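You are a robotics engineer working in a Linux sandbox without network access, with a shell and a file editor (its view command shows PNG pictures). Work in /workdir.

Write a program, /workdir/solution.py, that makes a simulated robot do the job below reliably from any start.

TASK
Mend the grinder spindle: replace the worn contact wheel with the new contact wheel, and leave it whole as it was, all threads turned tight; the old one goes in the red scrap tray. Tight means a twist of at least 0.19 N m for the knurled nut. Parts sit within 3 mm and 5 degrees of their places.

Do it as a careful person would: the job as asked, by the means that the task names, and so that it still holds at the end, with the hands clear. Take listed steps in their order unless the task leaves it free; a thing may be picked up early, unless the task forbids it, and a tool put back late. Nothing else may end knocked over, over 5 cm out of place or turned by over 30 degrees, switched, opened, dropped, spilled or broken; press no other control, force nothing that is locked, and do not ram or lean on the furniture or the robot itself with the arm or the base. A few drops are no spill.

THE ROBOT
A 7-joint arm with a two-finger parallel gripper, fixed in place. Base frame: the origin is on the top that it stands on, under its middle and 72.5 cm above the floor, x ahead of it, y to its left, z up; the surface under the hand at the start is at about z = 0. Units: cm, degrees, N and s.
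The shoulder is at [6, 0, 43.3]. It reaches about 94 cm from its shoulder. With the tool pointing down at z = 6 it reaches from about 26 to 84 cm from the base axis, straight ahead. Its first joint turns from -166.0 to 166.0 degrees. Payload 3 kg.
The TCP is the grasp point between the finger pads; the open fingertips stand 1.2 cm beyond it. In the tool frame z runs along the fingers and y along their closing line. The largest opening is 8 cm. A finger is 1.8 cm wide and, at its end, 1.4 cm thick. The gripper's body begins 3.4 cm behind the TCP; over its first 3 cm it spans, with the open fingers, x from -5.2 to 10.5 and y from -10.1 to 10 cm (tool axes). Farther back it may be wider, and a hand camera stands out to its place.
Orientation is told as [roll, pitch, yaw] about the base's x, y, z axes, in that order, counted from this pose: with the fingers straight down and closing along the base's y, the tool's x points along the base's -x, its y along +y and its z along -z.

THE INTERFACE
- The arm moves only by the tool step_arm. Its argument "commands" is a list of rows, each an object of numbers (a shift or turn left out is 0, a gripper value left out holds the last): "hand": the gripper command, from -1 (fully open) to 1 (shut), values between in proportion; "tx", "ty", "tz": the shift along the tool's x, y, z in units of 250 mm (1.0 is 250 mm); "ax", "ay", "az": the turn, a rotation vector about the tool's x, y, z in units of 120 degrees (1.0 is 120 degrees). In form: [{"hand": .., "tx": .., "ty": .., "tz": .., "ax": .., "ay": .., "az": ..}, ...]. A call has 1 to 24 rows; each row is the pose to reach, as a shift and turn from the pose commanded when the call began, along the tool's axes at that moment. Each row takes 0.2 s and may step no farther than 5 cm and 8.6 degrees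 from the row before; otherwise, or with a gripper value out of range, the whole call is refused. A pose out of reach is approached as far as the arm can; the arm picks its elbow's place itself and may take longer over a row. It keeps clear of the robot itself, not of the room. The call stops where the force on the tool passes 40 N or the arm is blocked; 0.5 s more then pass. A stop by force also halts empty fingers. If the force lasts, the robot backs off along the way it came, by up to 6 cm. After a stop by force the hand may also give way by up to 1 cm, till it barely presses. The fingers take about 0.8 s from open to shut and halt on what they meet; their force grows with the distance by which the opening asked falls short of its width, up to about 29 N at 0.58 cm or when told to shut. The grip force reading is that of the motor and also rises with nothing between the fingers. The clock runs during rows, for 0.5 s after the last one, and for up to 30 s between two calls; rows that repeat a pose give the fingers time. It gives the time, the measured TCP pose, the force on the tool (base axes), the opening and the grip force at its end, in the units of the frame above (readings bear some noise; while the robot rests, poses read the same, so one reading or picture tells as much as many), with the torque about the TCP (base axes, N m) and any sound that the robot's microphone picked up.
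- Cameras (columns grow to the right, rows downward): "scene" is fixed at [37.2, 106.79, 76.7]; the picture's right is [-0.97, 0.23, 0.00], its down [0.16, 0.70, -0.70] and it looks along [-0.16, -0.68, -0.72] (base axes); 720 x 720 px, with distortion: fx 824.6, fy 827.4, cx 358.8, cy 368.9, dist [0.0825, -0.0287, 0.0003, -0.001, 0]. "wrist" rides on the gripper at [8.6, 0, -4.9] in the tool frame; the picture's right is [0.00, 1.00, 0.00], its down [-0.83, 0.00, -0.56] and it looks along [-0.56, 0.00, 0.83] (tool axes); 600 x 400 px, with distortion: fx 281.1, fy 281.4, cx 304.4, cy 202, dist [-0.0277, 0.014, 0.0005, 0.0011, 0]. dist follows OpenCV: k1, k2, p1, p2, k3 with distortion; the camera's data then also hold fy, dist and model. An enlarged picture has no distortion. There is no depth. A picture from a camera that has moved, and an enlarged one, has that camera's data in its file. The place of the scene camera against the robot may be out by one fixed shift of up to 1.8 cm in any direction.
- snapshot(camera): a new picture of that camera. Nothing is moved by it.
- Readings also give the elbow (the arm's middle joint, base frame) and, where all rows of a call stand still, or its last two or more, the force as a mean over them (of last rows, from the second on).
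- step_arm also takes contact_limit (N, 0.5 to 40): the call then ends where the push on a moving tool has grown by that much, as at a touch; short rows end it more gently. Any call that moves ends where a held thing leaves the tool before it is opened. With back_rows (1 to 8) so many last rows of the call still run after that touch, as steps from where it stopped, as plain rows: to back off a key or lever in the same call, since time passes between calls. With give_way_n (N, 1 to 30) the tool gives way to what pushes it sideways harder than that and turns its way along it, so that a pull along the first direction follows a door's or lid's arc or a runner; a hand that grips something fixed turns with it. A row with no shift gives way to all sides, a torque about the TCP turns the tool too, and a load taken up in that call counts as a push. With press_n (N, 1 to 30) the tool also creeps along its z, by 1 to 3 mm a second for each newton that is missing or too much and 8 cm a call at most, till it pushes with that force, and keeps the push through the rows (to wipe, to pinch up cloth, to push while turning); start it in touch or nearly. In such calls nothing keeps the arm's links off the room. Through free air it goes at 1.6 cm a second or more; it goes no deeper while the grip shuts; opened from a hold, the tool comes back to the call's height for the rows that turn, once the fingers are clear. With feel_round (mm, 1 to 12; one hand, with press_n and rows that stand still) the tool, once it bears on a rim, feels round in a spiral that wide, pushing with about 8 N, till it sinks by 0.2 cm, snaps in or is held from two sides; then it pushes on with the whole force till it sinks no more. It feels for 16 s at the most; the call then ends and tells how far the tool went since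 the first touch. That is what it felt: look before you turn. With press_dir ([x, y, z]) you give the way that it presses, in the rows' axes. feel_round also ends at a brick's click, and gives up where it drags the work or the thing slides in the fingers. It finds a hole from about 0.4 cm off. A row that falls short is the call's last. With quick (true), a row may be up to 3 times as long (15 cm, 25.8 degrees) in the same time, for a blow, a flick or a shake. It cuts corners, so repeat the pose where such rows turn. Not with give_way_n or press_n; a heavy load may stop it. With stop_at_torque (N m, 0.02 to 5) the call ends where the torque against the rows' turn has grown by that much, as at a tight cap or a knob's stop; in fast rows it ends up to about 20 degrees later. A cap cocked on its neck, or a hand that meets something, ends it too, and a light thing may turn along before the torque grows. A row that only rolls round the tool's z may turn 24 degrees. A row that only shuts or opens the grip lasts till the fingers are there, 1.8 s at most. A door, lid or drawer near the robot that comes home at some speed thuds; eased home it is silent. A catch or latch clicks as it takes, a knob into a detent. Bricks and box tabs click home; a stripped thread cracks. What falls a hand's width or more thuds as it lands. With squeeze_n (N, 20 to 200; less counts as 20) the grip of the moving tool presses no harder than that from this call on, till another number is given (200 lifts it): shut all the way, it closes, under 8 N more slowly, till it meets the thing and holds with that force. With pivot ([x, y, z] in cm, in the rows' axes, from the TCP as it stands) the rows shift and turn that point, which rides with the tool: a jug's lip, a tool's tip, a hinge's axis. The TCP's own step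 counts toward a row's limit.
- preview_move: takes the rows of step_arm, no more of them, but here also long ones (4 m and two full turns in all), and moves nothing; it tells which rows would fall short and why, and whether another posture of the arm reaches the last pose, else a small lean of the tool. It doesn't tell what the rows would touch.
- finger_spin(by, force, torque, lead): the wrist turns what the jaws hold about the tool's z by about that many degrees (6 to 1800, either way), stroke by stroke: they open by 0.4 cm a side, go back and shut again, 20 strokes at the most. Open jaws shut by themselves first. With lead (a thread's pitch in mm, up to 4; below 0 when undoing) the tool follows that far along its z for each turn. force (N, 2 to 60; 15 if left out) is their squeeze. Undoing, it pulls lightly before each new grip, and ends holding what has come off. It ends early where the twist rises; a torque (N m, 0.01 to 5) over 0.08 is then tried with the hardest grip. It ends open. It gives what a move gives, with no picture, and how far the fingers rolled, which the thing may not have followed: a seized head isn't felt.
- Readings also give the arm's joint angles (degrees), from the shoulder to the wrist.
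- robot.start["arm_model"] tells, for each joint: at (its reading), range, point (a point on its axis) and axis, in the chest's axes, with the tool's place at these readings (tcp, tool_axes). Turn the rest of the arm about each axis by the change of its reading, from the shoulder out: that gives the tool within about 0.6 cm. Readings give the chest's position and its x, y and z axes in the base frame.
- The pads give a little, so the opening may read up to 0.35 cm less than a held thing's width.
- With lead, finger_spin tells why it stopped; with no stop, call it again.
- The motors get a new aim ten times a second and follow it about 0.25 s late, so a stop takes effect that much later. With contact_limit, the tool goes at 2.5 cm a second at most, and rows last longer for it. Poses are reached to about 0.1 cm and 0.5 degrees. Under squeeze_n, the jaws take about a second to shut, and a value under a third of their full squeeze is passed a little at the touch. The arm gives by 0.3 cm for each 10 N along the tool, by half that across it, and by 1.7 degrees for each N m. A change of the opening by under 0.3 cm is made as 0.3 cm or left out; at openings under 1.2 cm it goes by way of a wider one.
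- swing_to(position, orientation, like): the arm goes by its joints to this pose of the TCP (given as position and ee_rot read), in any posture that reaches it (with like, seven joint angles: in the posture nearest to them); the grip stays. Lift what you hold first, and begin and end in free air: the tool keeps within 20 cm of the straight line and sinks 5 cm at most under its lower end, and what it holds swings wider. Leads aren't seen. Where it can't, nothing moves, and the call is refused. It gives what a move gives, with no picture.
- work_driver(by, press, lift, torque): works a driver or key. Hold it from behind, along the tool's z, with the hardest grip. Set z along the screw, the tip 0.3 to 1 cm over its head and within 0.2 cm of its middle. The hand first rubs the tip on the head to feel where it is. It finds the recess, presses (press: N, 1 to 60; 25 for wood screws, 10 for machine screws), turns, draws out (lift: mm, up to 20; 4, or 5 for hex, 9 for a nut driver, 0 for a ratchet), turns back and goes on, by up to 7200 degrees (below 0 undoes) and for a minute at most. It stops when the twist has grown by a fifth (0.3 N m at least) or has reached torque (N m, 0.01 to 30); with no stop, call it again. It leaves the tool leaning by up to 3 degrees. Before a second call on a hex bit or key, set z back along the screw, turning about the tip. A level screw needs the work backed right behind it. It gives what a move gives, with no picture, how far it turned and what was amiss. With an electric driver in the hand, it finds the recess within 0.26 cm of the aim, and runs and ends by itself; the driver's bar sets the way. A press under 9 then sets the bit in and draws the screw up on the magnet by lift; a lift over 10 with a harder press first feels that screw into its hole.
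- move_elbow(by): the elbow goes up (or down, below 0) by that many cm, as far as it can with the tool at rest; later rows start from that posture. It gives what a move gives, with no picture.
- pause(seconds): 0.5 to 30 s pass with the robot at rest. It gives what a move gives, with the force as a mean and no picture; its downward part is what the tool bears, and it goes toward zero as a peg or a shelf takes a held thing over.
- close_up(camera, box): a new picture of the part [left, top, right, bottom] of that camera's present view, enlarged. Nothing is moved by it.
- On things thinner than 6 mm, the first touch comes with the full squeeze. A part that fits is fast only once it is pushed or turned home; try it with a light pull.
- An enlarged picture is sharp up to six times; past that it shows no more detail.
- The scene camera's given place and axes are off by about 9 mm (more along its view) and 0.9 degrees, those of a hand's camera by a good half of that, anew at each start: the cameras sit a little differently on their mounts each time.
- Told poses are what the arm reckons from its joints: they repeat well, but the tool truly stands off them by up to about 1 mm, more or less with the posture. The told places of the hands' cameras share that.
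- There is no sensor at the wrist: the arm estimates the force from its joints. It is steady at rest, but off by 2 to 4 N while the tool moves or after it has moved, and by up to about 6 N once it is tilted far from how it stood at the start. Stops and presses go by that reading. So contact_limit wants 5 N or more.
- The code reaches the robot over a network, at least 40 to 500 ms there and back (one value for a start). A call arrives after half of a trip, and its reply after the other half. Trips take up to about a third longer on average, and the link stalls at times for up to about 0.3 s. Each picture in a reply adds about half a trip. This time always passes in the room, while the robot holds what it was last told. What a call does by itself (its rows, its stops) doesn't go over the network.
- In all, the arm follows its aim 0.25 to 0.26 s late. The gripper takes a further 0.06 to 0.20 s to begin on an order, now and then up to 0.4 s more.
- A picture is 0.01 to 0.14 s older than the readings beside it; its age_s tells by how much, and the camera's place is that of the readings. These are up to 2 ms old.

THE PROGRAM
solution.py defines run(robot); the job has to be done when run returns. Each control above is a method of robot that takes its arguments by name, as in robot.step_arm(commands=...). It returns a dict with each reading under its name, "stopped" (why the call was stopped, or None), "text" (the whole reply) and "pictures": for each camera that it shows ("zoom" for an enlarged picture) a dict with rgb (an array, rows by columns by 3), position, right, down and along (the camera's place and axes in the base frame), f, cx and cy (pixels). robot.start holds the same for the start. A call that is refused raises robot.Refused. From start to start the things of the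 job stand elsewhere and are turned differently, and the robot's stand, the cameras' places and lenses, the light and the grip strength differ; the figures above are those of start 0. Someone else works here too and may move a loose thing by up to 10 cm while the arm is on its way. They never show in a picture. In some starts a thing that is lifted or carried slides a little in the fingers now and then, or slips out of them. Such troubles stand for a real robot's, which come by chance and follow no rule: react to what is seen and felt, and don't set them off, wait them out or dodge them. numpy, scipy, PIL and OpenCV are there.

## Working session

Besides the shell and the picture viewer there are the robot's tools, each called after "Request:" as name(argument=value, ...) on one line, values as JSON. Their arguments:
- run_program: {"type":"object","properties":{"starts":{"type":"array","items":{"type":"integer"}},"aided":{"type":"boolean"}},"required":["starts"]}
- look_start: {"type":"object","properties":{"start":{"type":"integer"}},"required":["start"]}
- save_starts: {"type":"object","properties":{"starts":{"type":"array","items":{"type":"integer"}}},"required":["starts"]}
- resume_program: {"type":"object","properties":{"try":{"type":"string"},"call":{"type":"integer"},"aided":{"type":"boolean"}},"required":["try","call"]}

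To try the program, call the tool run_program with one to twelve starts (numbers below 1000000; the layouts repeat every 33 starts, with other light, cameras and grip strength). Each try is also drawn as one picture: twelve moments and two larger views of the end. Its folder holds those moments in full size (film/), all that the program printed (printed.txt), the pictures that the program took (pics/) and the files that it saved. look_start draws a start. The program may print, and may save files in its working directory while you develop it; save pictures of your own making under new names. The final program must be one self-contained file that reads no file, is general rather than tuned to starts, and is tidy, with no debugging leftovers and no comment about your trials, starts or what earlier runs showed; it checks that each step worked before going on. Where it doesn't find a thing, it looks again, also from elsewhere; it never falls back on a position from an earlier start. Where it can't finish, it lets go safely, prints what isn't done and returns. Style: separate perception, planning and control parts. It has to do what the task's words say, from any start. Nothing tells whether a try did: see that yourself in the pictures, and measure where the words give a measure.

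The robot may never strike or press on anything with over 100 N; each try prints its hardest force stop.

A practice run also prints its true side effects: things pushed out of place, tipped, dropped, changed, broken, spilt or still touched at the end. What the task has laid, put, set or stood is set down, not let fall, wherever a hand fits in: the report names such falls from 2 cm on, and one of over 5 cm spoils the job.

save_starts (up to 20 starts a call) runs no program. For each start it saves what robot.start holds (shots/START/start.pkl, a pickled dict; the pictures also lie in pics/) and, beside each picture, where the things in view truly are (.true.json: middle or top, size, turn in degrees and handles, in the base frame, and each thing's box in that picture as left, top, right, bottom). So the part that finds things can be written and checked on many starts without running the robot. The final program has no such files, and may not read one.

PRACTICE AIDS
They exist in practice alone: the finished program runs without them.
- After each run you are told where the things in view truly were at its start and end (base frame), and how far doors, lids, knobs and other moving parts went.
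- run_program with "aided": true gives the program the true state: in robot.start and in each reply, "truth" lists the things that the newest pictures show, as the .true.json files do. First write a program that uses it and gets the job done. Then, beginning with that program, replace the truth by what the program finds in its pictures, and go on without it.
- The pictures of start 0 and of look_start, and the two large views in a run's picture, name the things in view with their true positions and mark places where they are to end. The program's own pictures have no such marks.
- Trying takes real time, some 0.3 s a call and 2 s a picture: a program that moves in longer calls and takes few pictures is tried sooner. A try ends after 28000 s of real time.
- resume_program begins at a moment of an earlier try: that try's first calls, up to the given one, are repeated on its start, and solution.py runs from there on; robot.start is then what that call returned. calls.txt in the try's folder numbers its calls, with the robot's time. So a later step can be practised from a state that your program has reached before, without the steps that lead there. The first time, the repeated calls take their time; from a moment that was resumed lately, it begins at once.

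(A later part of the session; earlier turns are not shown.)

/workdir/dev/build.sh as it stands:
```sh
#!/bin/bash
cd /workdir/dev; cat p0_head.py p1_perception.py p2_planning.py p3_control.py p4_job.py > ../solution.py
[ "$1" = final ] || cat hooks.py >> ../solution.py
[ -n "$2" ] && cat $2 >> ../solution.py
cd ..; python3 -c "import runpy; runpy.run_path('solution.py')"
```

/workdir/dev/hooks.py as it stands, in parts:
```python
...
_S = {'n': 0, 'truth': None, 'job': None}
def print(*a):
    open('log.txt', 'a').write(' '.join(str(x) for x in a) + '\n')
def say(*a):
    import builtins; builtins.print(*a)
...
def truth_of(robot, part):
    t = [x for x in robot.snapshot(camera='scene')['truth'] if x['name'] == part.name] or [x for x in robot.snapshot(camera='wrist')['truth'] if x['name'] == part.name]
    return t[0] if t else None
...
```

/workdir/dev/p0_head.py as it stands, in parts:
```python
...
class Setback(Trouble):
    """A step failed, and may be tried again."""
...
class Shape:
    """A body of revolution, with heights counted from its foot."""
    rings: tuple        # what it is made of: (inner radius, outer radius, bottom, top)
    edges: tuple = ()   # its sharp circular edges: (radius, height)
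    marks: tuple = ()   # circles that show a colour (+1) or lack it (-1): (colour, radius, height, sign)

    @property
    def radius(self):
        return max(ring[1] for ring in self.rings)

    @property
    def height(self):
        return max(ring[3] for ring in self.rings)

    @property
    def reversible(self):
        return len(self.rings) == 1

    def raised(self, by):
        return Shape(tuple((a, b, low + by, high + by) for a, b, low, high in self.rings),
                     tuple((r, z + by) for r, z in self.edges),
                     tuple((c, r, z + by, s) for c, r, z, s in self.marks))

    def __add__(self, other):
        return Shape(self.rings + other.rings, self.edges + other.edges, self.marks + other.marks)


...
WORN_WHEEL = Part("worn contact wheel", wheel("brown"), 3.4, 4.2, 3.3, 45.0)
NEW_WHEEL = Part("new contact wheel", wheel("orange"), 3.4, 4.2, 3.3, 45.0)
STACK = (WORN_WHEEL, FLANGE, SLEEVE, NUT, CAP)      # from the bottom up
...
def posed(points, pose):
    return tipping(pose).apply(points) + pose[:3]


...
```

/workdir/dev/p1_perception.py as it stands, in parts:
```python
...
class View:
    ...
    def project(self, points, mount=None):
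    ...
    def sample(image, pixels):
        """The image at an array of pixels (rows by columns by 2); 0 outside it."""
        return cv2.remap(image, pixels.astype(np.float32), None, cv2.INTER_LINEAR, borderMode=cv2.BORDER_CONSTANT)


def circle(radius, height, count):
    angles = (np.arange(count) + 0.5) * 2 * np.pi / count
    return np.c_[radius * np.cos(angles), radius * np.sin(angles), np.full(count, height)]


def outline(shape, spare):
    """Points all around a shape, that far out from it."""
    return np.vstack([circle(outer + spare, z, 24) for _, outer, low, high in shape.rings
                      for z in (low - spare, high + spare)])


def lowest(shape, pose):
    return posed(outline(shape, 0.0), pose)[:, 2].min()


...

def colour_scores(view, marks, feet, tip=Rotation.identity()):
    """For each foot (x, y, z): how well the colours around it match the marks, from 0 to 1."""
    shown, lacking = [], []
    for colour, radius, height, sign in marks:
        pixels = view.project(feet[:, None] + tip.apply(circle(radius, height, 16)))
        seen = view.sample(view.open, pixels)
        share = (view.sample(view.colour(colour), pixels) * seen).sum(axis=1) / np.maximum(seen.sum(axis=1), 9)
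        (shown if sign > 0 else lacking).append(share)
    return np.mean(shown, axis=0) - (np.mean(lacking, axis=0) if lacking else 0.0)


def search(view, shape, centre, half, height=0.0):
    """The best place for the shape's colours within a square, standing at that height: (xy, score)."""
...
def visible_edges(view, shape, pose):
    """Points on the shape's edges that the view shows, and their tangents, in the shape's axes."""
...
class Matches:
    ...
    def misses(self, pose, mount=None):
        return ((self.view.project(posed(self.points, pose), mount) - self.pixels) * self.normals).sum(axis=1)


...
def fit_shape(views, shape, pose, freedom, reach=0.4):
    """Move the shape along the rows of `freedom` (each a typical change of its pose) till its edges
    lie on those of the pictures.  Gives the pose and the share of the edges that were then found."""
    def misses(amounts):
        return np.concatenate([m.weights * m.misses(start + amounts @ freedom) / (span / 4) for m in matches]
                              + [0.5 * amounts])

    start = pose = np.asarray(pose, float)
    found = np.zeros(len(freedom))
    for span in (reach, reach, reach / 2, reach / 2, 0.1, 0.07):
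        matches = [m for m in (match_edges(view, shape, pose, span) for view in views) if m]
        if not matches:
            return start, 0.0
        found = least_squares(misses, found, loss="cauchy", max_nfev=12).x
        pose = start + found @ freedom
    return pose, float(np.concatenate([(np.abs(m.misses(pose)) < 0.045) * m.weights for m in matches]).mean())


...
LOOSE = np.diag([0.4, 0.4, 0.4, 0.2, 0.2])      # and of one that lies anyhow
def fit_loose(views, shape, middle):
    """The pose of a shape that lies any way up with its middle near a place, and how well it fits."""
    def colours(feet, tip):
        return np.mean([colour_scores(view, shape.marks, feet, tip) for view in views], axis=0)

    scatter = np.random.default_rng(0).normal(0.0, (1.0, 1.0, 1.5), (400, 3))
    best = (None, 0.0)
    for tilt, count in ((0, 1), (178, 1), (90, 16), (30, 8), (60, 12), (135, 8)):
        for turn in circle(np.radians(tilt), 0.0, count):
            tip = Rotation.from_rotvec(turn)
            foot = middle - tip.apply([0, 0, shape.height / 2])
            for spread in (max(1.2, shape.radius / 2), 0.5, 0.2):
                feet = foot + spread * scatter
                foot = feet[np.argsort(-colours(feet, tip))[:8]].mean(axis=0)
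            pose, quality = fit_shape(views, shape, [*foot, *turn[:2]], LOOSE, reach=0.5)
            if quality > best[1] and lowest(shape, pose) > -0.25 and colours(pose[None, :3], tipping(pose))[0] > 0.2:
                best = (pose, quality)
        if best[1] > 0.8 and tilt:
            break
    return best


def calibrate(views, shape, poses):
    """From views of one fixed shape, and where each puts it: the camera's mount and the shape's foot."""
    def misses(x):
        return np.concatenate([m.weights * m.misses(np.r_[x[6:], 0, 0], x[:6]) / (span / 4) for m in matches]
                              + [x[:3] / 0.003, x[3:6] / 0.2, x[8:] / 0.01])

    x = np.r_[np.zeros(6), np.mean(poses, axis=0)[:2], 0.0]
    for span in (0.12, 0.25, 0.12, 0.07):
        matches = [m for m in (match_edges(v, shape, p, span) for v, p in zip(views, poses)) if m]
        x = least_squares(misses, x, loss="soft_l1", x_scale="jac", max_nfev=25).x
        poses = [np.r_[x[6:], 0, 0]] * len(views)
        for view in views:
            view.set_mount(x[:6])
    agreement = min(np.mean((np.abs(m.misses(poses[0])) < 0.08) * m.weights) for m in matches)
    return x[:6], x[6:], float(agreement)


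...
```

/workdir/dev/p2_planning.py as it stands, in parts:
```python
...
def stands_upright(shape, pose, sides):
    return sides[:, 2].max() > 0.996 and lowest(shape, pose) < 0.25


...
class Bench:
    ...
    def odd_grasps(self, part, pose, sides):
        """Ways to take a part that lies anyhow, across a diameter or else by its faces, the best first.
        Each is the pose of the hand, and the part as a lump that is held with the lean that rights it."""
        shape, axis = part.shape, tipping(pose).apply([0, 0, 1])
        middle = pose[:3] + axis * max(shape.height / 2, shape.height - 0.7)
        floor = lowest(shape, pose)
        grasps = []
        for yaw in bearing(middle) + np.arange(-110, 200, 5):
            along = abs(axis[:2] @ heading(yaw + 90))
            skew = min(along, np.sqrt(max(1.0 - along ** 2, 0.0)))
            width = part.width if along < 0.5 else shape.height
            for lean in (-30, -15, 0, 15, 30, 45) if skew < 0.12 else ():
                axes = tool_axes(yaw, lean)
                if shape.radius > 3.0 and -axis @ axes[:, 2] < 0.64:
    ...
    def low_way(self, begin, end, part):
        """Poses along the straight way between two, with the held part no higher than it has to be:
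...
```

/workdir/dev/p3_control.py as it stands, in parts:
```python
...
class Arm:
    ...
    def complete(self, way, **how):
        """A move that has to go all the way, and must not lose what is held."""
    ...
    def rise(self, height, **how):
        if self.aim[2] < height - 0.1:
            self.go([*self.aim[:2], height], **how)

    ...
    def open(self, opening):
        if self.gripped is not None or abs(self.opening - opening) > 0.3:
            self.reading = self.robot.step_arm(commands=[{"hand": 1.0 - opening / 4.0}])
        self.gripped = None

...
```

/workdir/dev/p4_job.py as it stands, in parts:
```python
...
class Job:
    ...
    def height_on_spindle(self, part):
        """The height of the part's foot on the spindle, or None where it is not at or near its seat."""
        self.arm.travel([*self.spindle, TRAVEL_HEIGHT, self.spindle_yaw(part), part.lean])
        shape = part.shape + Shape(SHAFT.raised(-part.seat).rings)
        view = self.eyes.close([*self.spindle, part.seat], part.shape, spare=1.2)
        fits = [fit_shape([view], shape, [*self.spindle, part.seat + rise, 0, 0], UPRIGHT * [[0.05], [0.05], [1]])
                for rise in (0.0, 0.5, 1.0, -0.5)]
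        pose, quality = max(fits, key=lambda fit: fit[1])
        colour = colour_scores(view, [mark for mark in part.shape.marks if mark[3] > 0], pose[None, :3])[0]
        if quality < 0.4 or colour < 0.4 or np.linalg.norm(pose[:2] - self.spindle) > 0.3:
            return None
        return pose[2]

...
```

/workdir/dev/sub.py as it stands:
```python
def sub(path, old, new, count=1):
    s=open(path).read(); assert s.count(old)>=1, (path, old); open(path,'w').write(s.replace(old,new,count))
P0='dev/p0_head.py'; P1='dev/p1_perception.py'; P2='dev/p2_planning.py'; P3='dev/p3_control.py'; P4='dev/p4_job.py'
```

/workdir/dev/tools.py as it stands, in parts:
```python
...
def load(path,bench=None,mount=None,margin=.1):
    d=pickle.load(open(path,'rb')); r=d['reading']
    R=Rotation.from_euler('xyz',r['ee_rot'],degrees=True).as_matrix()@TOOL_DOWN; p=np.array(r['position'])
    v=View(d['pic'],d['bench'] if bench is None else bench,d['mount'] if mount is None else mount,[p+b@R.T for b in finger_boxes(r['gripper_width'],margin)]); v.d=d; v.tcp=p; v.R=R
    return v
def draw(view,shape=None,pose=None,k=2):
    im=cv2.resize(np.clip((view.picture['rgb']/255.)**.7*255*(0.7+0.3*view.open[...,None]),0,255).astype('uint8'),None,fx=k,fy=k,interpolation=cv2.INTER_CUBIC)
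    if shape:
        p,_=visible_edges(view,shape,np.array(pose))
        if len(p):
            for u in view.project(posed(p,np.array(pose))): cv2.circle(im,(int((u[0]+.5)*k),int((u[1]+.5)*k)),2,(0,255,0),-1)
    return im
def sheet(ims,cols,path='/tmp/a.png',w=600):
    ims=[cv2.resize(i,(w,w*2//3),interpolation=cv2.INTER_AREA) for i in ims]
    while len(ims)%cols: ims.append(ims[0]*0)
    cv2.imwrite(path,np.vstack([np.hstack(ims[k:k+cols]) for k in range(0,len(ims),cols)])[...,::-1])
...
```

```bash
cd /workdir && cat > /tmp/e7.py <<'EOF'
exec(open('dev/sub.py').read())
sub(P1,'''def lowest(shape, pose):
    return posed(outline(shape, 0.0), pose)[:, 2].min()
''','''def extent(shape, pose):
    """The heights of the shape's lowest and highest points."""
    heights = posed(outline(shape, 0.0), pose)[:, 2]
    return heights.min(), heights.max()
''')
sub(P1,"lowest(shape, pose) > -0.25","extent(shape, pose)[0] > -0.25")
sub(P2,"return sides[:, 2].max() > 0.996 and lowest(shape, pose) < 0.25","return sides[:, 2].max() > 0.995 and extent(shape, pose)[1] < shape.height + 0.3")
sub(P2,"floor = lowest(shape, pose)","floor = extent(shape, pose)[0]")
EOF
python3 /tmp/e7.py
cat > dev/x_wheel.py <<'EOF'
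_carry = Job.carry
def _drop_carry(self, part, xy, yaw):
    rng = _S.setdefault('rng', np.random.default_rng(int(abs(self.spindle[0] * 1000 + self.eyes.mount[0] * 1e6))))
    arm = self.arm
    way = self.bench.low_way(arm.pose, [*xy, 0.0, yaw, part.lean], part)
    r = np.linalg.norm(way[:, :2] - self.spindle, axis=1)
    key = (part.name, self.steps[0][0].__name__)
    if 'wheel' in part.name and part.shape.edges and r.min() < 1.0 and key not in _S.setdefault('dropped', set()):
        _S['dropped'].add(key)
        want = rng.uniform(20, 29) if part is WORN_WHEEL and rng.random() < 0.5 else rng.uniform(1.0, 9.0)
        k = np.abs(r - want).argmin()
        arm.rise(way[0, 2], step=1.0); arm.complete(way[:k + 1], step=1.2, turn=5.0)
        _S['robot'].step_arm(commands=[{'hand': 1.0 - (part.width + 0.45) / 4.0}] * 3); arm.gripped = 0.0
        arm.reading = _S['robot'].pause(seconds=2.0)
        t = truth_of(_S['robot'], part)
        msg = f"DROP {key} r {r[k]:.1f} -> " + (f"r {np.linalg.norm(np.array(t['centre'][:2]) - self.spindle):.1f} z {t['centre'][2]} tilt {t['tilt']}" if t else 'unseen')
        print(msg); say(msg)
        raise Setback('it slipped out of the fingers')
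    return _carry(self, part, xy, yaw)
Job.carry = _drop_carry
_run = run
_ji = Job.__init__
def _short(self, robot):
    _ji(self, robot); self.steps = self.steps[:6]
Job.__init__ = _short
def run(robot):
    _run(robot)
    say('LEFT', len(_S['job'].steps), [l.strip()[:110] for l in open('log.txt') if l.startswith('Stopped')])
EOF
dev/build.sh dev x_wheel.py
```

```text
(no output)
```

Request:
run_program(starts=[3,5,8,13,19,24,26,30], aided=true)

```text
start 3: the program ran to its end; ended at 698 s after 320 calls; force stops 0; side effects: none; picture: runs/046_start3/film.png
truly, at the start (base frame, cm): new contact wheel middle [22.4, 11.5, 2.0], turned -115.0 degrees; clamp flange middle [34.5, 29.1, 8.0], turned -135.0 degrees; spacer sleeve middle [34.5, 29.1, 9.3], turned -135.0 degrees; knurled nut middle [34.5, 29.1, 10.9], turned -135.0 degrees; thread cap middle [34.5, 29.1, 13.1], turned -135.0 degrees; worn contact wheel middle [34.5, 29.1, 5.4], turned -135.0 degrees; red scrap tray top [57.8, 48.2, 0.4], turned -135.0 degrees; leaflet middle [49.0, 5.5, 13.3], turned -142.0 degrees
truly, at the end (base frame, cm): seat ring middle [34.5, 29.1, 2.9], turned -135.0 degrees; new contact wheel middle [13.9, 27.0, 2.0], turned -76.0 degrees; clamp flange middle [26.5, 53.1, 0.6], turned -111.0 degrees; spacer sleeve middle [16.5, 35.0, 0.7], turned -107.0 degrees; knurled nut middle [22.6, 43.1, 0.8], turned 54.0 degrees; thread cap middle [30.5, 45.1, 1.0], turned -119.0 degrees; worn contact wheel middle [57.9, 47.8, 2.4], turned 158.0 degrees; red scrap tray top [57.8, 48.2, 0.4], turned -135.0 degrees; leaflet middle [49.0, 5.5, 13.3], turned -142.0 degrees
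DROP ('worn contact wheel', 'scrap') r 21.1 -> r 21.2 z 5.0 tilt 4
DROP ('new contact wheel', 'install') r 4.4 -> r 20.8 z 2.0 tilt 180
LEFT 1 ['Stopped: the new contact wheel is nowhere to be seen. Not done: install the new contact wheel.']

start 5: the program ran to its end; ended at 538 s after 215 calls; force stops 0; side effects: none; picture: runs/046_start5/film.png
truly, at the start (base frame, cm): new contact wheel middle [29.0, 8.0, 2.0], turned 20.0 degrees; clamp flange middle [41.6, 22.1, 8.0], turned -135.0 degrees; spacer sleeve middle [41.6, 22.1, 9.3], turned -135.0 degrees; knurled nut middle [41.6, 22.1, 10.9], turned -135.0 degrees; thread cap middle [41.6, 22.1, 13.1], turned -135.0 degrees; worn contact wheel middle [41.6, 22.1, 5.4], turned -135.0 degrees; red scrap tray top [64.9, 41.2, 0.4], turned -135.0 degrees
truly, at the end (base frame, cm): seat ring middle [41.6, 22.1, 2.9], turned -135.0 degrees; new contact wheel middle [29.0, 8.0, 2.0], turned 20.0 degrees; clamp flange middle [37.5, 46.0, 0.6], turned -101.0 degrees; spacer sleeve middle [25.5, 32.0, 0.7], turned -108.0 degrees; knurled nut middle [31.6, 38.1, 0.8], turned -99.0 degrees; thread cap middle [41.6, 38.1, 1.0], turned -120.0 degrees; worn contact wheel middle [52.2, 30.7, 2.0], turned 43.0 degrees; red scrap tray top [65.4, 41.6, 0.4], turned -136.0 degrees; leaflet middle [77.3, 9.3, 13.3], turned -131.0 degrees
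DROP ('worn contact wheel', 'scrap') r 1.6 -> r 3.1 z 13.2 tilt 48
LEFT 2 ['Stopped: the worn contact wheel lies where the hand cannot take it. Not done: scrap the worn contact wheel, in']

start 8: the program ran to its end; ended at 771 s after 372 calls; force stops 0; side effects: none; picture: runs/046_start8/film.png
truly, at the start (base frame, cm): new contact wheel middle [23.0, -6.5, 2.0], turned 157.0 degrees; clamp flange middle [43.3, -13.3, 8.0], turned 135.0 degrees; spacer sleeve middle [43.3, -13.3, 9.3], turned 135.0 degrees; knurled nut middle [43.3, -13.3, 10.9], turned 135.0 degrees; thread cap middle [43.3, -13.3, 13.1], turned 135.0 degrees; worn contact wheel middle [43.3, -13.3, 5.4], turned 135.0 degrees; red scrap tray top [62.4, -36.6, 0.4], turned 135.0 degrees; leaflet middle [35.4, -44.7, 13.3], turned 143.0 degrees
truly, at the end (base frame, cm): seat ring middle [43.3, -13.3, 2.9], turned 135.0 degrees; new contact wheel middle [39.2, -7.5, 5.8], turned 99.0 degrees; clamp flange middle [59.3, 4.7, 0.6], turned 160.0 degrees; spacer sleeve middle [49.2, 4.8, 0.7], turned 161.0 degrees; knurled nut middle [61.3, -9.3, 0.8], turned 152.0 degrees; thread cap middle [55.2, -3.2, 1.0], turned 151.0 degrees; worn contact wheel middle [62.3, -36.5, 2.4], turned -1.0 degrees; red scrap tray top [62.3, -36.6, 0.4], turned 135.0 degrees; leaflet middle [35.4, -44.7, 13.3], turned 143.0 degrees
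DROP ('worn contact wheel', 'scrap') r 26.1 -> r 26.3 z 3.8 tilt 13
DROP ('new contact wheel', 'install') r 4.8 -> r 7.0 z 5.8 tilt 43
LEFT 1 ['Stopped: the new contact wheel is nowhere to be seen. Not done: install the new contact wheel.']

start 13: the program ran to its end; ended at 609 s after 303 calls; force stops 0; side effects: none; picture: runs/046_start13/film.png
truly, at the start (base frame, cm): new contact wheel middle [5.5, 33.5, 2.0], turned -139.0 degrees; clamp flange middle [20.3, 43.3, 8.0], turned -135.0 degrees; spacer sleeve middle [20.3, 43.3, 9.3], turned -135.0 degrees; knurled nut middle [20.3, 43.3, 10.9], turned -135.0 degrees; thread cap middle [20.3, 43.3, 13.1], turned -135.0 degrees; worn contact wheel middle [20.3, 43.3, 5.4], turned -135.0 degrees; red scrap tray top [43.7, 62.4, 0.4], turned -135.0 degrees
truly, at the end (base frame, cm): seat ring middle [20.4, 43.3, 2.9], turned -135.0 degrees; new contact wheel middle [12.9, 37.6, 3.6], turned -173.0 degrees; clamp flange middle [2.3, 59.3, 0.6], turned -113.0 degrees; spacer sleeve middle [16.2, 61.3, 0.7], turned -147.0 degrees; knurled nut middle [2.3, 49.4, 0.8], turned 78.0 degrees; thread cap middle [10.3, 55.3, 1.0], turned -121.0 degrees; worn contact wheel middle [43.3, 62.0, 2.4], turned -134.0 degrees; red scrap tray top [43.7, 62.4, 0.4], turned -135.0 degrees; leaflet middle [44.3, 25.5, 13.3], turned -140.0 degrees
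DROP ('worn contact wheel', 'scrap') r 27.7 -> r 27.7 z 2.4 tilt 0
DROP ('new contact wheel', 'install') r 6.3 -> r 9.3 z 3.6 tilt 16
LEFT 1 ['Stopped: the new contact wheel is nowhere to be seen. Not done: install the new contact wheel.']

start 19: the program ran to its end; ended at 871 s after 377 calls; force stops 0; side effects: none; picture: runs/046_start19/film.png
truly, at the start (base frame, cm): new contact wheel middle [24.7, -5.5, 2.0], turned 112.0 degrees; clamp flange middle [43.3, -13.3, 8.0], turned 135.0 degrees; spacer sleeve middle [43.3, -13.3, 9.3], turned 135.0 degrees; knurled nut middle [43.3, -13.3, 10.9], turned 135.0 degrees; thread cap middle [43.3, -13.3, 13.1], turned 135.0 degrees; worn contact wheel middle [43.3, -13.3, 5.4], turned 135.0 degrees; red scrap tray top [62.4, -36.6, 0.4], turned 135.0 degrees; leaflet middle [25.0, -37.9, 13.3], turned 141.0 degrees
truly, at the end (base frame, cm): new contact wheel middle [43.3, -13.3, 5.4], turned 105.0 degrees; clamp flange middle [59.3, 4.6, 0.6], turned 159.0 degrees; spacer sleeve middle [61.2, -9.4, 0.7], turned 125.0 degrees; knurled nut middle [49.3, 4.6, 0.8], turned -16.0 degrees; thread cap middle [55.3, -3.4, 1.0], turned 151.0 degrees; worn contact wheel middle [62.1, -36.3, 2.4], turned 1.0 degrees; red scrap tray top [62.1, -36.4, 0.4], turned 135.0 degrees; leaflet middle [25.0, -37.9, 13.3], turned 141.0 degrees; red scrap tray middle [62.1, -36.4, 1.5], turned 135.0 degrees
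DROP ('worn contact wheel', 'scrap') r 23.0 -> r 23.2 z 4.6 tilt 10
DROP ('new contact wheel', 'install') r 4.7 -> r 6.7 z 6.1 tilt 49
LEFT 0 []

start 24: the program ran to its end; ended at 737 s after 323 calls; force stops 0; side effects: none; picture: runs/046_start24/film.png
truly, at the start (base frame, cm): new contact wheel middle [6.0, 33.9, 2.0], turned -129.0 degrees; clamp flange middle [20.4, 43.3, 8.0], turned -135.0 degrees; spacer sleeve middle [20.4, 43.3, 9.3], turned -135.0 degrees; knurled nut middle [20.4, 43.3, 10.9], turned -135.0 degrees; thread cap middle [20.4, 43.3, 13.1], turned -135.0 degrees; worn contact wheel middle [20.4, 43.3, 5.4], turned -135.0 degrees; red scrap tray top [43.7, 62.4, 0.4], turned -135.0 degrees; leaflet middle [42.8, 25.6, 13.3], turned -133.0 degrees; red scrap tray middle [43.7, 62.4, 1.5], turned -135.0 degrees
truly, at the end (base frame, cm): seat ring middle [20.4, 43.3, 2.9], turned -135.0 degrees; new contact wheel middle [16.0, 41.1, 7.6], turned -150.0 degrees; clamp flange middle [2.4, 59.3, 0.6], turned -33.0 degrees; spacer sleeve middle [2.3, 49.3, 0.7], turned -102.0 degrees; knurled nut middle [16.4, 61.4, 0.8], turned 53.0 degrees; thread cap middle [10.3, 55.3, 1.0], turned -121.0 degrees; worn contact wheel middle [43.5, 62.1, 2.4], turned 54.0 degrees; red scrap tray top [43.7, 62.3, 0.4], turned -135.0 degrees; leaflet middle [42.8, 25.6, 13.3], turned -133.0 degrees; red scrap tray middle [43.7, 62.3, 1.5], turned -135.0 degrees
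DROP ('worn contact wheel', 'scrap') r 25.3 -> r 25.3 z 3.9 tilt 14
DROP ('new contact wheel', 'install') r 5.2 -> r 4.9 z 7.6 tilt 68
LEFT 1 ['Stopped: the new contact wheel is nowhere to be seen. Not done: install the new contact wheel.']

start 26: the program ran to its end; ended at 493 s after 188 calls; force stops 0; side effects: none; picture: runs/046_start26/film.png
truly, at the start (base frame, cm): new contact wheel middle [28.9, 4.1, 2.0], turned -113.0 degrees; clamp flange middle [41.6, 22.1, 8.0], turned -135.0 degrees; spacer sleeve middle [41.6, 22.1, 9.3], turned -135.0 degrees; knurled nut middle [41.6, 22.1, 10.9], turned -135.0 degrees; thread cap middle [41.6, 22.1, 13.1], turned -135.0 degrees; worn contact wheel middle [41.6, 22.1, 5.4], turned -135.0 degrees; red scrap tray top [64.9, 41.2, 0.4], turned -135.0 degrees; leaflet middle [68.7, 5.5, 13.3], turned -132.0 degrees
truly, at the end (base frame, cm): seat ring middle [41.5, 22.1, 2.9], turned -135.0 degrees; new contact wheel middle [28.9, 4.1, 2.0], turned -113.0 degrees; clamp flange middle [37.7, 46.1, 0.6], turned -101.0 degrees; spacer sleeve middle [25.6, 32.1, 0.7], turned -107.0 degrees; knurled nut middle [31.6, 38.2, 0.8], turned 81.0 degrees; thread cap middle [41.6, 38.1, 1.0], turned -120.0 degrees; worn contact wheel middle [46.3, 22.5, 7.5], turned -89.0 degrees; red scrap tray top [64.9, 41.2, 0.4], turned -135.0 degrees; leaflet middle [68.7, 5.5, 13.3], turned -132.0 degrees
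DROP ('worn contact wheel', 'scrap') r 2.0 -> r 3.5 z 12.3 tilt 53
LEFT 2 ['Stopped: the worn contact wheel is nowhere to be seen. Not done: scrap the worn contact wheel, install the new']

start 30: the program ran to its end; ended at 700 s after 287 calls; force stops 0; side effects: none; picture: runs/046_start30/film.png
truly, at the start (base frame, cm): new contact wheel middle [26.2, 12.7, 2.0], turned 146.0 degrees; clamp flange middle [45.0, 16.2, 8.0], turned 180.0 degrees; spacer sleeve middle [45.0, 16.2, 9.3], turned 180.0 degrees; knurled nut middle [45.0, 16.2, 10.9], turned 180.0 degrees; thread cap middle [45.0, 16.2, 13.1], turned 180.0 degrees; worn contact wheel middle [45.0, 16.2, 5.4], turned 180.0 degrees; red scrap tray top [75.0, 13.2, 0.4], turned 180.0 degrees; leaflet middle [59.4, -15.8, 13.3], turned 166.0 degrees; red scrap tray middle [75.0, 13.2, 1.5], turned 180.0 degrees
truly, at the end (base frame, cm): seat ring middle [45.0, 16.2, 3.1], turned 179.0 degrees; new contact wheel middle [36.6, 14.6, 3.7], turned 134.0 degrees; clamp flange middle [29.1, 30.2, 0.6], turned -150.0 degrees; spacer sleeve middle [39.1, 34.1, 0.7], turned -156.0 degrees; knurled nut middle [55.0, 30.2, 0.8], turned 176.0 degrees; thread cap middle [47.0, 32.2, 1.0], turned -164.0 degrees; worn contact wheel middle [75.1, 13.0, 2.4], turned 52.0 degrees; red scrap tray top [74.8, 13.2, 0.4], turned -180.0 degrees; leaflet middle [59.4, -15.8, 13.3], turned 166.0 degrees
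DROP ('worn contact wheel', 'scrap') r 21.4 -> r 21.6 z 4.9 tilt 6
DROP ('new contact wheel', 'install') r 8.0 -> r 8.6 z 3.7 tilt 16
LEFT 1 ['Stopped: the new contact wheel is nowhere to be seen. Not done: install the new contact wheel.']
```

```bash
cd /workdir && for s in 13 30 8 24; do echo == $s; sed -n "/DROP ('new/,\$p" runs/046_start$s/log.txt | cut -c1-190 | head -14; done; for s in 5 26; do echo == $s; sed -n "/DROP ('worn/,\$p" runs/046_start$s/log.txt | cut -c1-190 | head -24; done
```

```text
== 13
DROP ('new contact wheel', 'install') r 6.3 -> r 9.3 z 3.6 tilt 16
 560.4 put_on(new contact wheel) !! it slipped out of the fingers
new contact wheel: it slipped out of the fingers
 584.4 look_round(new contact wheel,[13.01 37.71  0.  ]) -> (.,.,.) @[12.99 37.71 17.85] w8.01 q1.00 v43
   loose [13.01 37.71  2.  ] 3 [13.28 38.04  1.62  0.05 -0.01] q 0.26 tilt 3
 607.5 locate(new contact wheel) !! the new contact wheel is nowhere to be seen
 607.5 recover(new contact wheel) !! the new contact wheel is nowhere to be seen
Stopped: the new contact wheel is nowhere to be seen. Not done: install the new contact wheel.
== 30
DROP ('new contact wheel', 'install') r 8.0 -> r 8.6 z 3.7 tilt 16
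 645.7 put_on(new contact wheel) !! it slipped out of the fingers
new contact wheel: it slipped out of the fingers
 675.5 look_round(new contact wheel,[36.66 14.76  0.  ]) -> (.,.,.) @[36.7  14.76 17.81] w7.97 q0.98 v44
   loose [36.66 14.76  2.  ] 3 [37.13 14.73  1.75 -0.   -0.06] q 0.23 tilt 3
 698.6 locate(new contact wheel) !! the new contact wheel is nowhere to be seen
 698.6 recover(new contact wheel) !! the new contact wheel is nowhere to be seen
Stopped: the new contact wheel is nowhere to be seen. Not done: install the new contact wheel.
== 8
DROP ('new contact wheel', 'install') r 4.8 -> r 7.0 z 5.8 tilt 43
 642.7 put_on(new contact wheel) !! it slipped out of the fingers
new contact wheel: it slipped out of the fingers
 648.3 height_on_spindle(new contact wheel) -> None @[ 43.19 -13.31  17.82] w6.37 q0.28 v47 TRUE [39.2, -7.5] z-1.6 tilt 43
 668.1 look_round(new contact wheel,[39.91 -7.28  0.  ]) -> (.,.,.) @[39.88 -7.3  17.77] w7.95 q0.28 v51
   loose [39.91 -7.28  2.  ] 3 [38.61 -6.33  6.49  1.36  0.87] q 0.25 tilt 93
 697.1 look_round(new contact wheel,[38.91 -9.78  0.  ]) -> (.,.,.) @[38.94 -9.79 17.82] w7.95 q0.44 v55
   loose [38.91 -9.78  2.  ] 3 [38.34 -7.02  7.05  1.36  0.93] q 0.29 tilt 95
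 725.9 look_round(new contact wheel,[40.41 -4.28  0.  ]) -> (.,.,.) @[40.4  -4.29 17.78] w7.95 q0.30 v59
   loose [40.41 -4.28  2.  ] 3 [40.24 -8.36  3.85 -0.44 -0.25] q 0.22 tilt 29
 756.6 look_round(new contact wheel,[37.41 -6.28  0.  ]) -> (.,.,.) @[37.68 -6.32 17.83] w7.95 q0.27 v63
   loose [37.41 -6.28  2.  ] 3 [40.14 -8.52  3.72 -0.25 -0.44] q 0.23 tilt 29
 770.0 locate(new contact wheel) !! the new contact wheel is nowhere to be seen
 770.0 recover(new contact wheel) !! the new contact wheel is nowhere to be seen
== 24
DROP ('new contact wheel', 'install') r 5.2 -> r 4.9 z 7.6 tilt 68
 598.0 put_on(new contact wheel) !! it slipped out of the fingers
new contact wheel: it slipped out of the fingers
 627.0 look_round(new contact wheel,[15.96 41.97  0.  ]) -> (.,.,.) @[15.93 42.02 17.79] w8.0 q0.99 v43
   loose [15.96 41.97  2.  ] 3 [18.41 44.41  7.11  1.24 -0.9 ] q 0.18 tilt 88
 660.5 look_round(new contact wheel,[19.46 41.47  0.  ]) -> (.,.,.) @[19.47 41.51 17.82] w8.0 q0.23 v47
   loose [19.46 41.47  2.  ] 3 [14.78 39.38  7.75 -1.32  0.97] q 0.29 tilt 94
 690.5 look_round(new contact wheel,[12.96 41.97  0.  ]) -> (.,.,.) @[12.96 42.   17.79] w8.0 q0.29 v51
   loose [12.96 41.97  2.  ] 3 [17.97 42.52  5.68  0.72 -0.86] q 0.24 tilt 64
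 727.7 look_round(new contact wheel,[16.46 44.47  0.  ]) -> (.,.,.) @[16.5  44.46 17.82] w8.0 q0.24 v56
   loose [16.46 44.47  2.  ] 3 [16.1  40.71  8.01 -1.38  0.81] q 0.22 tilt 92
 727.7 locate(new contact wheel) !! the new contact wheel is nowhere to be seen
 727.7 recover(new contact wheel) !! the new contact wheel is nowhere to be seen
Stopped: the new contact wheel is nowhere to be seen. Not done: install the new contact wheel.
== 5
DROP ('worn contact wheel', 'scrap') r 1.6 -> r 3.1 z 13.2 tilt 48
worn contact wheel: it slipped out of the fingers
 412.2 height_on_spindle(worn contact wheel) -> None @[41.58 22.07 17.81] w6.39 q0.20 v24 TRUE [52.2, 30.7] z0.0 tilt 180
 437.9 look_round(worn contact wheel,[52.43 31.06  0.  ]) -> (.,.,.) @[52.43 31.07 17.8 ] w7.98 q0.20 v28
   loose [52.43 31.06  2.  ] 3 [52.14 30.65  1.45  0.    0.  ] q 0.36 tilt 0
 466.6 look_round(worn contact wheel,[63.43 33.56  0.  ]) -> (.,.,.) @[63.37 33.56 17.83] w7.98 q0.36 v31
   loose [63.43 33.56  2.  ] 3 None q 0.00 
 492.9 look_round(worn contact wheel,[58.43 40.06  0.  ]) -> (.,.,.) @[58.43 40.06 17.81] w7.98 q0.30 v34
   loose [58.43 40.06  2.  ] 3 None q 0.00 
 529.4 look_round(worn contact wheel,[28.93 10.06  4.  ]) -> (.,.,.) @[34.97 12.66 17.8 ] w7.98 q0.28 v38
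   loose [28.93 10.06  6.  ] 3 [28.98  7.74  4.14 -3.1   0.  ] q 0.80 tilt 178
 529.4 locate(worn contact wheel) -> [28.98  7.74  4.14 -3.1   0.  ] @[34.97 12.66 17.8 ] w7.98 q0.99 v38 TRUE [52.2, 30.7] z0.0 tilt 180
 529.4 recover(worn contact wheel) !! the worn contact wheel lies where the hand cannot take it
Stopped: the worn contact wheel lies where the hand cannot take it. Not done: scrap the worn contact wheel, install the new contact wheel.
== 26
DROP ('worn contact wheel', 'scrap') r 2.0 -> r 3.5 z 12.3 tilt 53
worn contact wheel: it slipped out of the fingers
 415.1 height_on_spindle(worn contact wheel) -> None @[41.59 22.06 17.77] w6.38 q0.19 v24 TRUE [46.3, 22.5] z-1.7 tilt 72
 423.8 look_round(worn contact wheel,[60.2   2.43  0.  ]) -> () @[34.67 36.99 33.98] w7.98 q0.19 v26
 448.1 look_round(worn contact wheel,[31.2   4.43  2.5 ]) -> (.,.,.) @[37.7   5.56 17.78] w7.98 q0.19 v30
   loose [31.2   4.43  4.5 ] 3 None q 0.00 
 448.1 look_round(worn contact wheel,[ 63.2  -14.07   0.  ]) -> () @[37.7   5.56 17.78] w7.98 q0.25 v30
 479.0 look_round(worn contact wheel,[46.2  21.93  0.  ]) -> (.,.,.) @[46.23 21.96 17.79] w7.98 q0.25 v34
   loose [46.2  21.93  2.  ] 3 [45.85 23.03  5.49 -0.26  0.76] q 0.10 tilt 46
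 491.8 locate(worn contact wheel) !! the worn contact wheel is nowhere to be seen
 491.8 recover(worn contact wheel) !! the worn contact wheel is nowhere to be seen
Stopped: the worn contact wheel is nowhere to be seen. Not done: scrap the worn contact wheel, install the new contact wheel.
```

```bash
cd /workdir && cat > /tmp/mk.py <<'EOF'
exec(open('/workdir/dev/tools.py').read())
import re
parts={p.name:p for p in (*STACK,NEW_WHEEL)}
cases=[]
for d in sorted(glob.glob('/workdir/runs/04[3456]_start*')+glob.glob('/workdir/runs/03[89]_start*')):
    L=open(d+'/log.txt').read().split('\n')
    for i,l in enumerate(L):
        m=re.search(r'look_round\((.*?),\[(.*?)\]\) -> \(([.,]+)\).* v(\d+)',l)
        if m and 'loose' in L[i+1]:
            n=m.group(3).count('.'); v=int(m.group(4)); name=m.group(1)
            q=float(re.search(r' q (\S+)',L[i+1]).group(1))
            t=[x for x in pickle.load(open(f'{d}/v{v:03d}.pkl','rb'))['truth'] if x['name']==name]
            foot=np.array(m.group(2).split(),float)
            t=t[0] if t and np.linalg.norm(np.array(t[0]['centre'][:2])-foot[:2])<parts[name].shape.radius+2 else None
            cases.append((d,name,foot,list(range(v-n+1,v+1)),q,t))
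# thin out the plain upright ones
out=[];k=0
for c in cases:
    t=c[-1]
    if t and t['tilt'] in (0,180) and 'wheel' not in c[1] and t['centre'][2]<1.1:
        k+=1
        if k%6: continue
    out.append(c)
pickle.dump(out,open('/tmp/cases.pkl','wb')); print(len(cases),len(out))
EOF
python3 /tmp/mk.py
cat > /tmp/t3.py <<'EOF'
exec(open('/workdir/dev/tools.py').read())
import time
from multiprocessing import Pool
parts={p.name:p for p in (*STACK,NEW_WHEEL)}
if len(sys.argv)>1: exec(open(sys.argv[1]).read())
def one(c):
    d,n,foot,vs,q,t=c; p=parts[n]
    views=[load(f'{d}/v{k:03d}.pkl') for k in vs]
    t0=time.time(); r,q2=fit_loose(views,p.shape,foot+[0,0,p.shape.height/2]); dt=time.time()-t0
    ok=None
    if r is not None and t:
        mid=posed(np.array([[0,0,p.shape.height/2]]),r)[0]; ok=np.linalg.norm(mid-t['centre'])<0.45
    return f"{d[-11:]} {n} {vs[0]} was {q} now {q2:.2f} true {t and (t['centre'][2],t['tilt'])} ok {ok} {dt:.1f}s", t is not None, bool(ok), q2, dt
with Pool(2) as P: R=P.map(one,pickle.load(open('/tmp/cases.pkl','rb')),chunksize=3)
for s,has,ok,q,dt in R:
    if (has and not (ok and q>0.65)) or (not ok and q>0.5): print(s)
print('with truth',sum(r[1] for r in R),'found',sum(r[2] and r[3]>0.65 for r in R),'false',sum((not r[2]) and r[3]>0.65 for r in R),'time',np.mean([r[4] for r in R]),max(r[4] for r in R))
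EOF
OMP_NUM_THREADS=1 python3 /tmp/t3.py
```

```text
222 123
038_start11 knurled nut 23 was 0.34 now 0.32 true (7.7, 74) ok False 7.6s
038_start11 knurled nut 30 was 0.37 now 0.32 true (7.7, 74) ok False 6.6s
038_start11 knurled nut 33 was 0.29 now 0.31 true (7.7, 74) ok False 7.5s
038_start11 knurled nut 46 was 0.53 now 0.30 true (7.7, 74) ok False 6.8s
038_start11 knurled nut 66 was 0.39 now 0.33 true (7.7, 74) ok False 6.1s
045_start11 spacer sleeve 21 was 0.94 now 0.54 true (5.6, 90) ok True 5.8s
046_start13 new contact wheel 41 was 0.26 now 0.26 true (3.6, 16) ok False 6.0s
046_start19 new contact wheel 43 was 0.21 now 0.21 true (6.1, 49) ok False 6.1s
046_start24 new contact wheel 41 was 0.18 now 0.18 true (7.6, 68) ok False 7.7s
046_start24 new contact wheel 45 was 0.29 now 0.25 true (7.6, 68) ok False 7.5s
046_start24 new contact wheel 49 was 0.24 now 0.25 true (7.6, 68) ok False 7.1s
046_start24 new contact wheel 54 was 0.22 now 0.26 true (7.6, 68) ok False 8.0s
046_start26 worn contact wheel 32 was 0.1 now 0.15 true (7.5, 72) ok False 7.5s
/046_start3 new contact wheel 43 was 0.35 now 0.35 true (2.0, 180) ok False 7.3s
046_start30 new contact wheel 42 was 0.23 now 0.23 true (3.7, 16) ok True 7.2s
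/046_start5 worn contact wheel 26 was 0.36 now 0.36 true (2.0, 180) ok False 5.1s
/046_start5 worn contact wheel 36 was 0.8 now 0.80 true None ok None 4.7s
/046_start8 new contact wheel 49 was 0.25 now 0.25 true (5.8, 43) ok False 5.6s
/046_start8 new contact wheel 53 was 0.29 now 0.31 true (5.8, 43) ok False 6.6s
/046_start8 new contact wheel 57 was 0.22 now 0.21 true (5.8, 43) ok False 6.8s
/046_start8 new contact wheel 61 was 0.23 now 0.23 true (5.8, 43) ok False 7.0s
with truth 97 found 77 false 1 time 3.184824051895762 7.958176851272583
```

```bash
cd /workdir && cat > /tmp/v1.py <<'EOF'
def colour_scores(view, marks, feet, tips=np.eye(3)):
    shown, lacking = [], []
    for colour, radius, height, sign in marks:
        pixels = view.project(feet[:, None] + circle(radius, height, 16) @ np.swapaxes(tips, -1, -2))
        seen = view.sample(view.open, pixels)
        share = (view.sample(view.colour(colour), pixels) * seen).sum(axis=1) / np.maximum(seen.sum(axis=1), 9)
        (shown if sign > 0 else lacking).append(share)
    return np.mean(shown, axis=0) - (np.mean(lacking, axis=0) if lacking else 0.0)

def fit_loose(views, shape, middle):
    def colours(poses, marks):
        tips = Rotation.from_rotvec(np.c_[poses[:, 3:], np.zeros(len(poses))]).as_matrix()
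        return np.mean([colour_scores(view, marks, poses[:, :3], tips) for view in views], axis=0)

    size = max(1.2, shape.radius / 2)
    scatter = np.random.default_rng(0).normal(0.0, (size, size, 1.5 * size, 0.15 * size, 0.15 * size), (400, 5))
    best = (None, 0.0)
    for tilt, count in ((0, 1), (178, 1), (90, 16), (30, 8), (60, 12), (135, 8)):
        for turn in circle(np.radians(tilt), 0.0, count):
            pose = np.r_[middle - Rotation.from_rotvec(turn).apply([0, 0, shape.height / 2]), turn[:2]]
            for spread in (1.0, 0.4, 0.15, 0.06):
                poses = pose + spread * scatter
                pose = poses[np.argsort(-colours(poses, shape.marks))[:8]].mean(axis=0)
            pose, quality = fit_shape(views, shape, pose, LOOSE, reach=0.5)
            if quality > best[1] and extent(shape, pose)[0] > -0.25 and colours(pose[None], [m for m in shape.marks if m[3]>0])[0] > 0.5:
                best = (pose, quality)
        if best[1] > 0.8 and tilt:
            break
    return best
EOF
OMP_NUM_THREADS=1 python3 /tmp/t3.py /tmp/v1.py
```

```text
038_start11 knurled nut 23 was 0.34 now 0.33 true (7.7, 74) ok True 7.8s
038_start11 knurled nut 30 was 0.37 now 0.31 true (7.7, 74) ok False 6.7s
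038_start11 knurled nut 33 was 0.29 now 0.29 true (7.7, 74) ok False 7.6s
038_start11 knurled nut 46 was 0.53 now 0.23 true (7.7, 74) ok False 7.7s
038_start11 knurled nut 66 was 0.39 now 0.34 true (7.7, 74) ok False 7.5s
045_start11 spacer sleeve 21 was 0.94 now 0.61 true (5.6, 90) ok True 7.9s
/046_start3 new contact wheel 43 was 0.35 now 1.00 true (2.0, 180) ok False 7.6s
/046_start5 worn contact wheel 26 was 0.36 now 0.36 true (2.0, 180) ok False 7.1s
with truth 97 found 89 false 1 time 3.089013233417418 8.815747499465942
```

```bash
cd /workdir && cat > /tmp/e8.py <<'EOF'
exec(open('dev/sub.py').read())
s=open(P1).read(); a=s.index("def fit_loose"); b=s.index("def calibrate")
s=s[:a]+'''def fit_loose(views, shape, middle):
    """The pose of a shape that lies any way up with its middle near a place, and how well it fits.
    From each of many turns, its colours lead to a rough pose and its edges to the exact one."""
    def colours(marks, poses):
        tips = Rotation.from_rotvec(np.c_[poses[:, 3:], np.zeros(len(poses))]).as_matrix()
        return np.mean([colour_scores(view, marks, poses[:, :3], tips) for view in views], axis=0)

    scatter = max(1.2, shape.radius / 2) * np.random.default_rng(0).normal(0.0, (1, 1, 1.5, 0.15, 0.15), (400, 5))
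    best = (None, 0.0)
    for tilt, count in ((0, 1), (178, 1), (90, 16), (30, 8), (60, 12), (135, 8)):
        for turn in circle(np.radians(tilt), 0.0, count):
            pose = np.r_[middle - Rotation.from_rotvec(turn).apply([0, 0, shape.height / 2]), turn[:2]]
            for spread in (1.0, 0.4, 0.15, 0.06):
                poses = pose + spread * scatter
                pose = poses[np.argsort(-colours(shape.marks, poses))[:8]].mean(axis=0)
            pose, quality = fit_shape(views, shape, pose, LOOSE, reach=0.5)
            if quality > best[1] and extent(shape, pose)[0] > -0.25 and colours(shape.own_marks, pose[None])[0] > 0.5:
                best = (pose, quality)
        if best[1] > 0.8 and tilt:
            break
    return best


'''+s[b:]
open(P1,'w').write(s)
sub(P1,'''def colour_scores(view, marks, feet, tip=Rotation.identity()):
    """For each foot (x, y, z): how well the colours around it match the marks, from 0 to 1."""''','''def colour_scores(view, marks, feet, tips=np.eye(3)):
    """For each foot (x, y, z), with its turn: how well the colours around it match the marks, up to 1."""''')
sub(P1,"feet[:, None] + tip.apply(circle(radius, height, 16))","feet[:, None] + circle(radius, height, 16) @ np.swapaxes(tips, -1, -2)")
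sub(P0,'''    def raised(self''','''    @property
    def own_marks(self):
        return [mark for mark in self.marks if mark[3] > 0]

    def raised(self''')
sub(P4,"[mark for mark in part.shape.marks if mark[3] > 0]","part.shape.own_marks")
EOF
python3 /tmp/e8.py; cat > /tmp/t4.py <<'EOF'
exec(open('/workdir/dev/tools.py').read())
parts={p.name:p for p in (*STACK,NEW_WHEEL)}
ims=[]
for d,n,foot,vs,q,t in pickle.load(open('/tmp/cases.pkl','rb')):
    p=parts[n]
    if not (t and t['tilt']==180 and 'wheel' in n): continue
    views=[load(f'{d}/v{k:03d}.pkl') for k in vs]
    r,q2=fit_loose(views,p.shape,foot+[0,0,p.shape.height/2]); print(d,r,q2,t, [len(visible_edges(v,p.shape,r)[0]) for v in views])
    ims+=[draw(v,p.shape,r) for v in views]
sheet(ims,3,w=450)
EOF
python3 /tmp/t4.py
```

```text
/workdir/runs/046_start3 [13.841 26.732  7.842 -2.697  1.485] 1.0 {'name': 'new contact wheel', 'centre': [13.9, 27.0, 2.0], 'size': [13.0, 13.0, 4.0], 'yaw': -76.0, 'tilt': 180, 'foot_top_z': [0.0, 4.0]} [0, 20, 0]
/workdir/runs/046_start5 [52.137 30.645  1.455  0.     0.004] 0.35707521438598633 {'name': 'worn contact wheel', 'centre': [52.2, 30.7, 2.0], 'size': [13.0, 13.0, 4.0], 'yaw': 43.0, 'tilt': 180, 'foot_top_z': [0.0, 4.0]} [302, 302, 302]
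```

View /tmp/a.png

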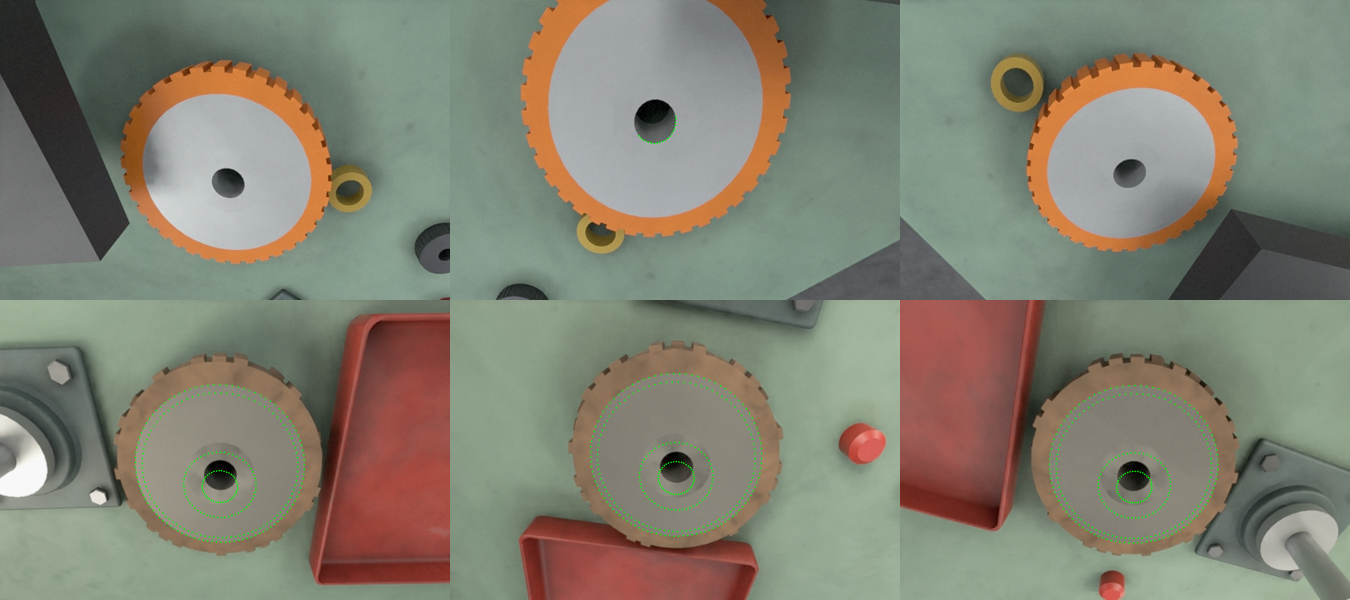

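```bash
cd /workdir && cat > /tmp/e9.py <<'EOF'
exec(open('dev/sub.py').read())
sub(P1,'''    return pose, float(np.concatenate([(np.abs(m.misses(pose)) < 0.045) * m.weights for m in matches]).mean())
''','''    hits = np.concatenate([(np.abs(m.misses(pose)) < 0.045) * m.weights for m in matches])
    return pose, float(hits.sum() / max(len(hits), 50))
''')
EOF
python3 /tmp/e9.py; python3 - <<'EOF'
exec(open('/workdir/dev/tools.py').read())
import re
parts={p.name:p for p in (*STACK,NEW_WHEEL)}
from collections import defaultdict
N=defaultdict(list)
for d in glob.glob('/workdir/runs/045_start*'):
    for l in open(d+'/log.txt'):
        m=re.search(r'(held_pose|height_on_spindle)\((.*?)\) -> (\S+).* v(\d+) TRUE \[(.*?)\] z(\S+) tilt (\d+)',l)
        if m and int(m.group(7))<3 and '90.00' not in l and 'None' not in l:
            p=parts[m.group(2)]; v=load(f'{d}/v{int(m.group(4)):03d}.pkl')
            N[m.group(1),p.name].append(len(visible_edges(v,p.shape,np.r_[eval(m.group(5)),float(m.group(6)),0,0])[0]))
for k,v in N.items(): print(k,min(v),max(v))
EOF
dev/build.sh dev x_wheel.py
```

```text
('height_on_spindle', 'thread cap') 105 110
('held_pose', 'thread cap') 67 71
('height_on_spindle', 'knurled nut') 129 132
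('height_on_spindle', 'spacer sleeve') 137 140
('held_pose', 'spacer sleeve') 94 101
('height_on_spindle', 'clamp flange') 138 149
('height_on_spindle', 'worn contact wheel') 302 302
('held_pose', 'worn contact wheel') 157 174
('held_pose', 'new contact wheel') 158 174
('height_on_spindle', 'new contact wheel') 302 302
('held_pose', 'knurled nut') 92 98
('held_pose', 'clamp flange') 100 121
```

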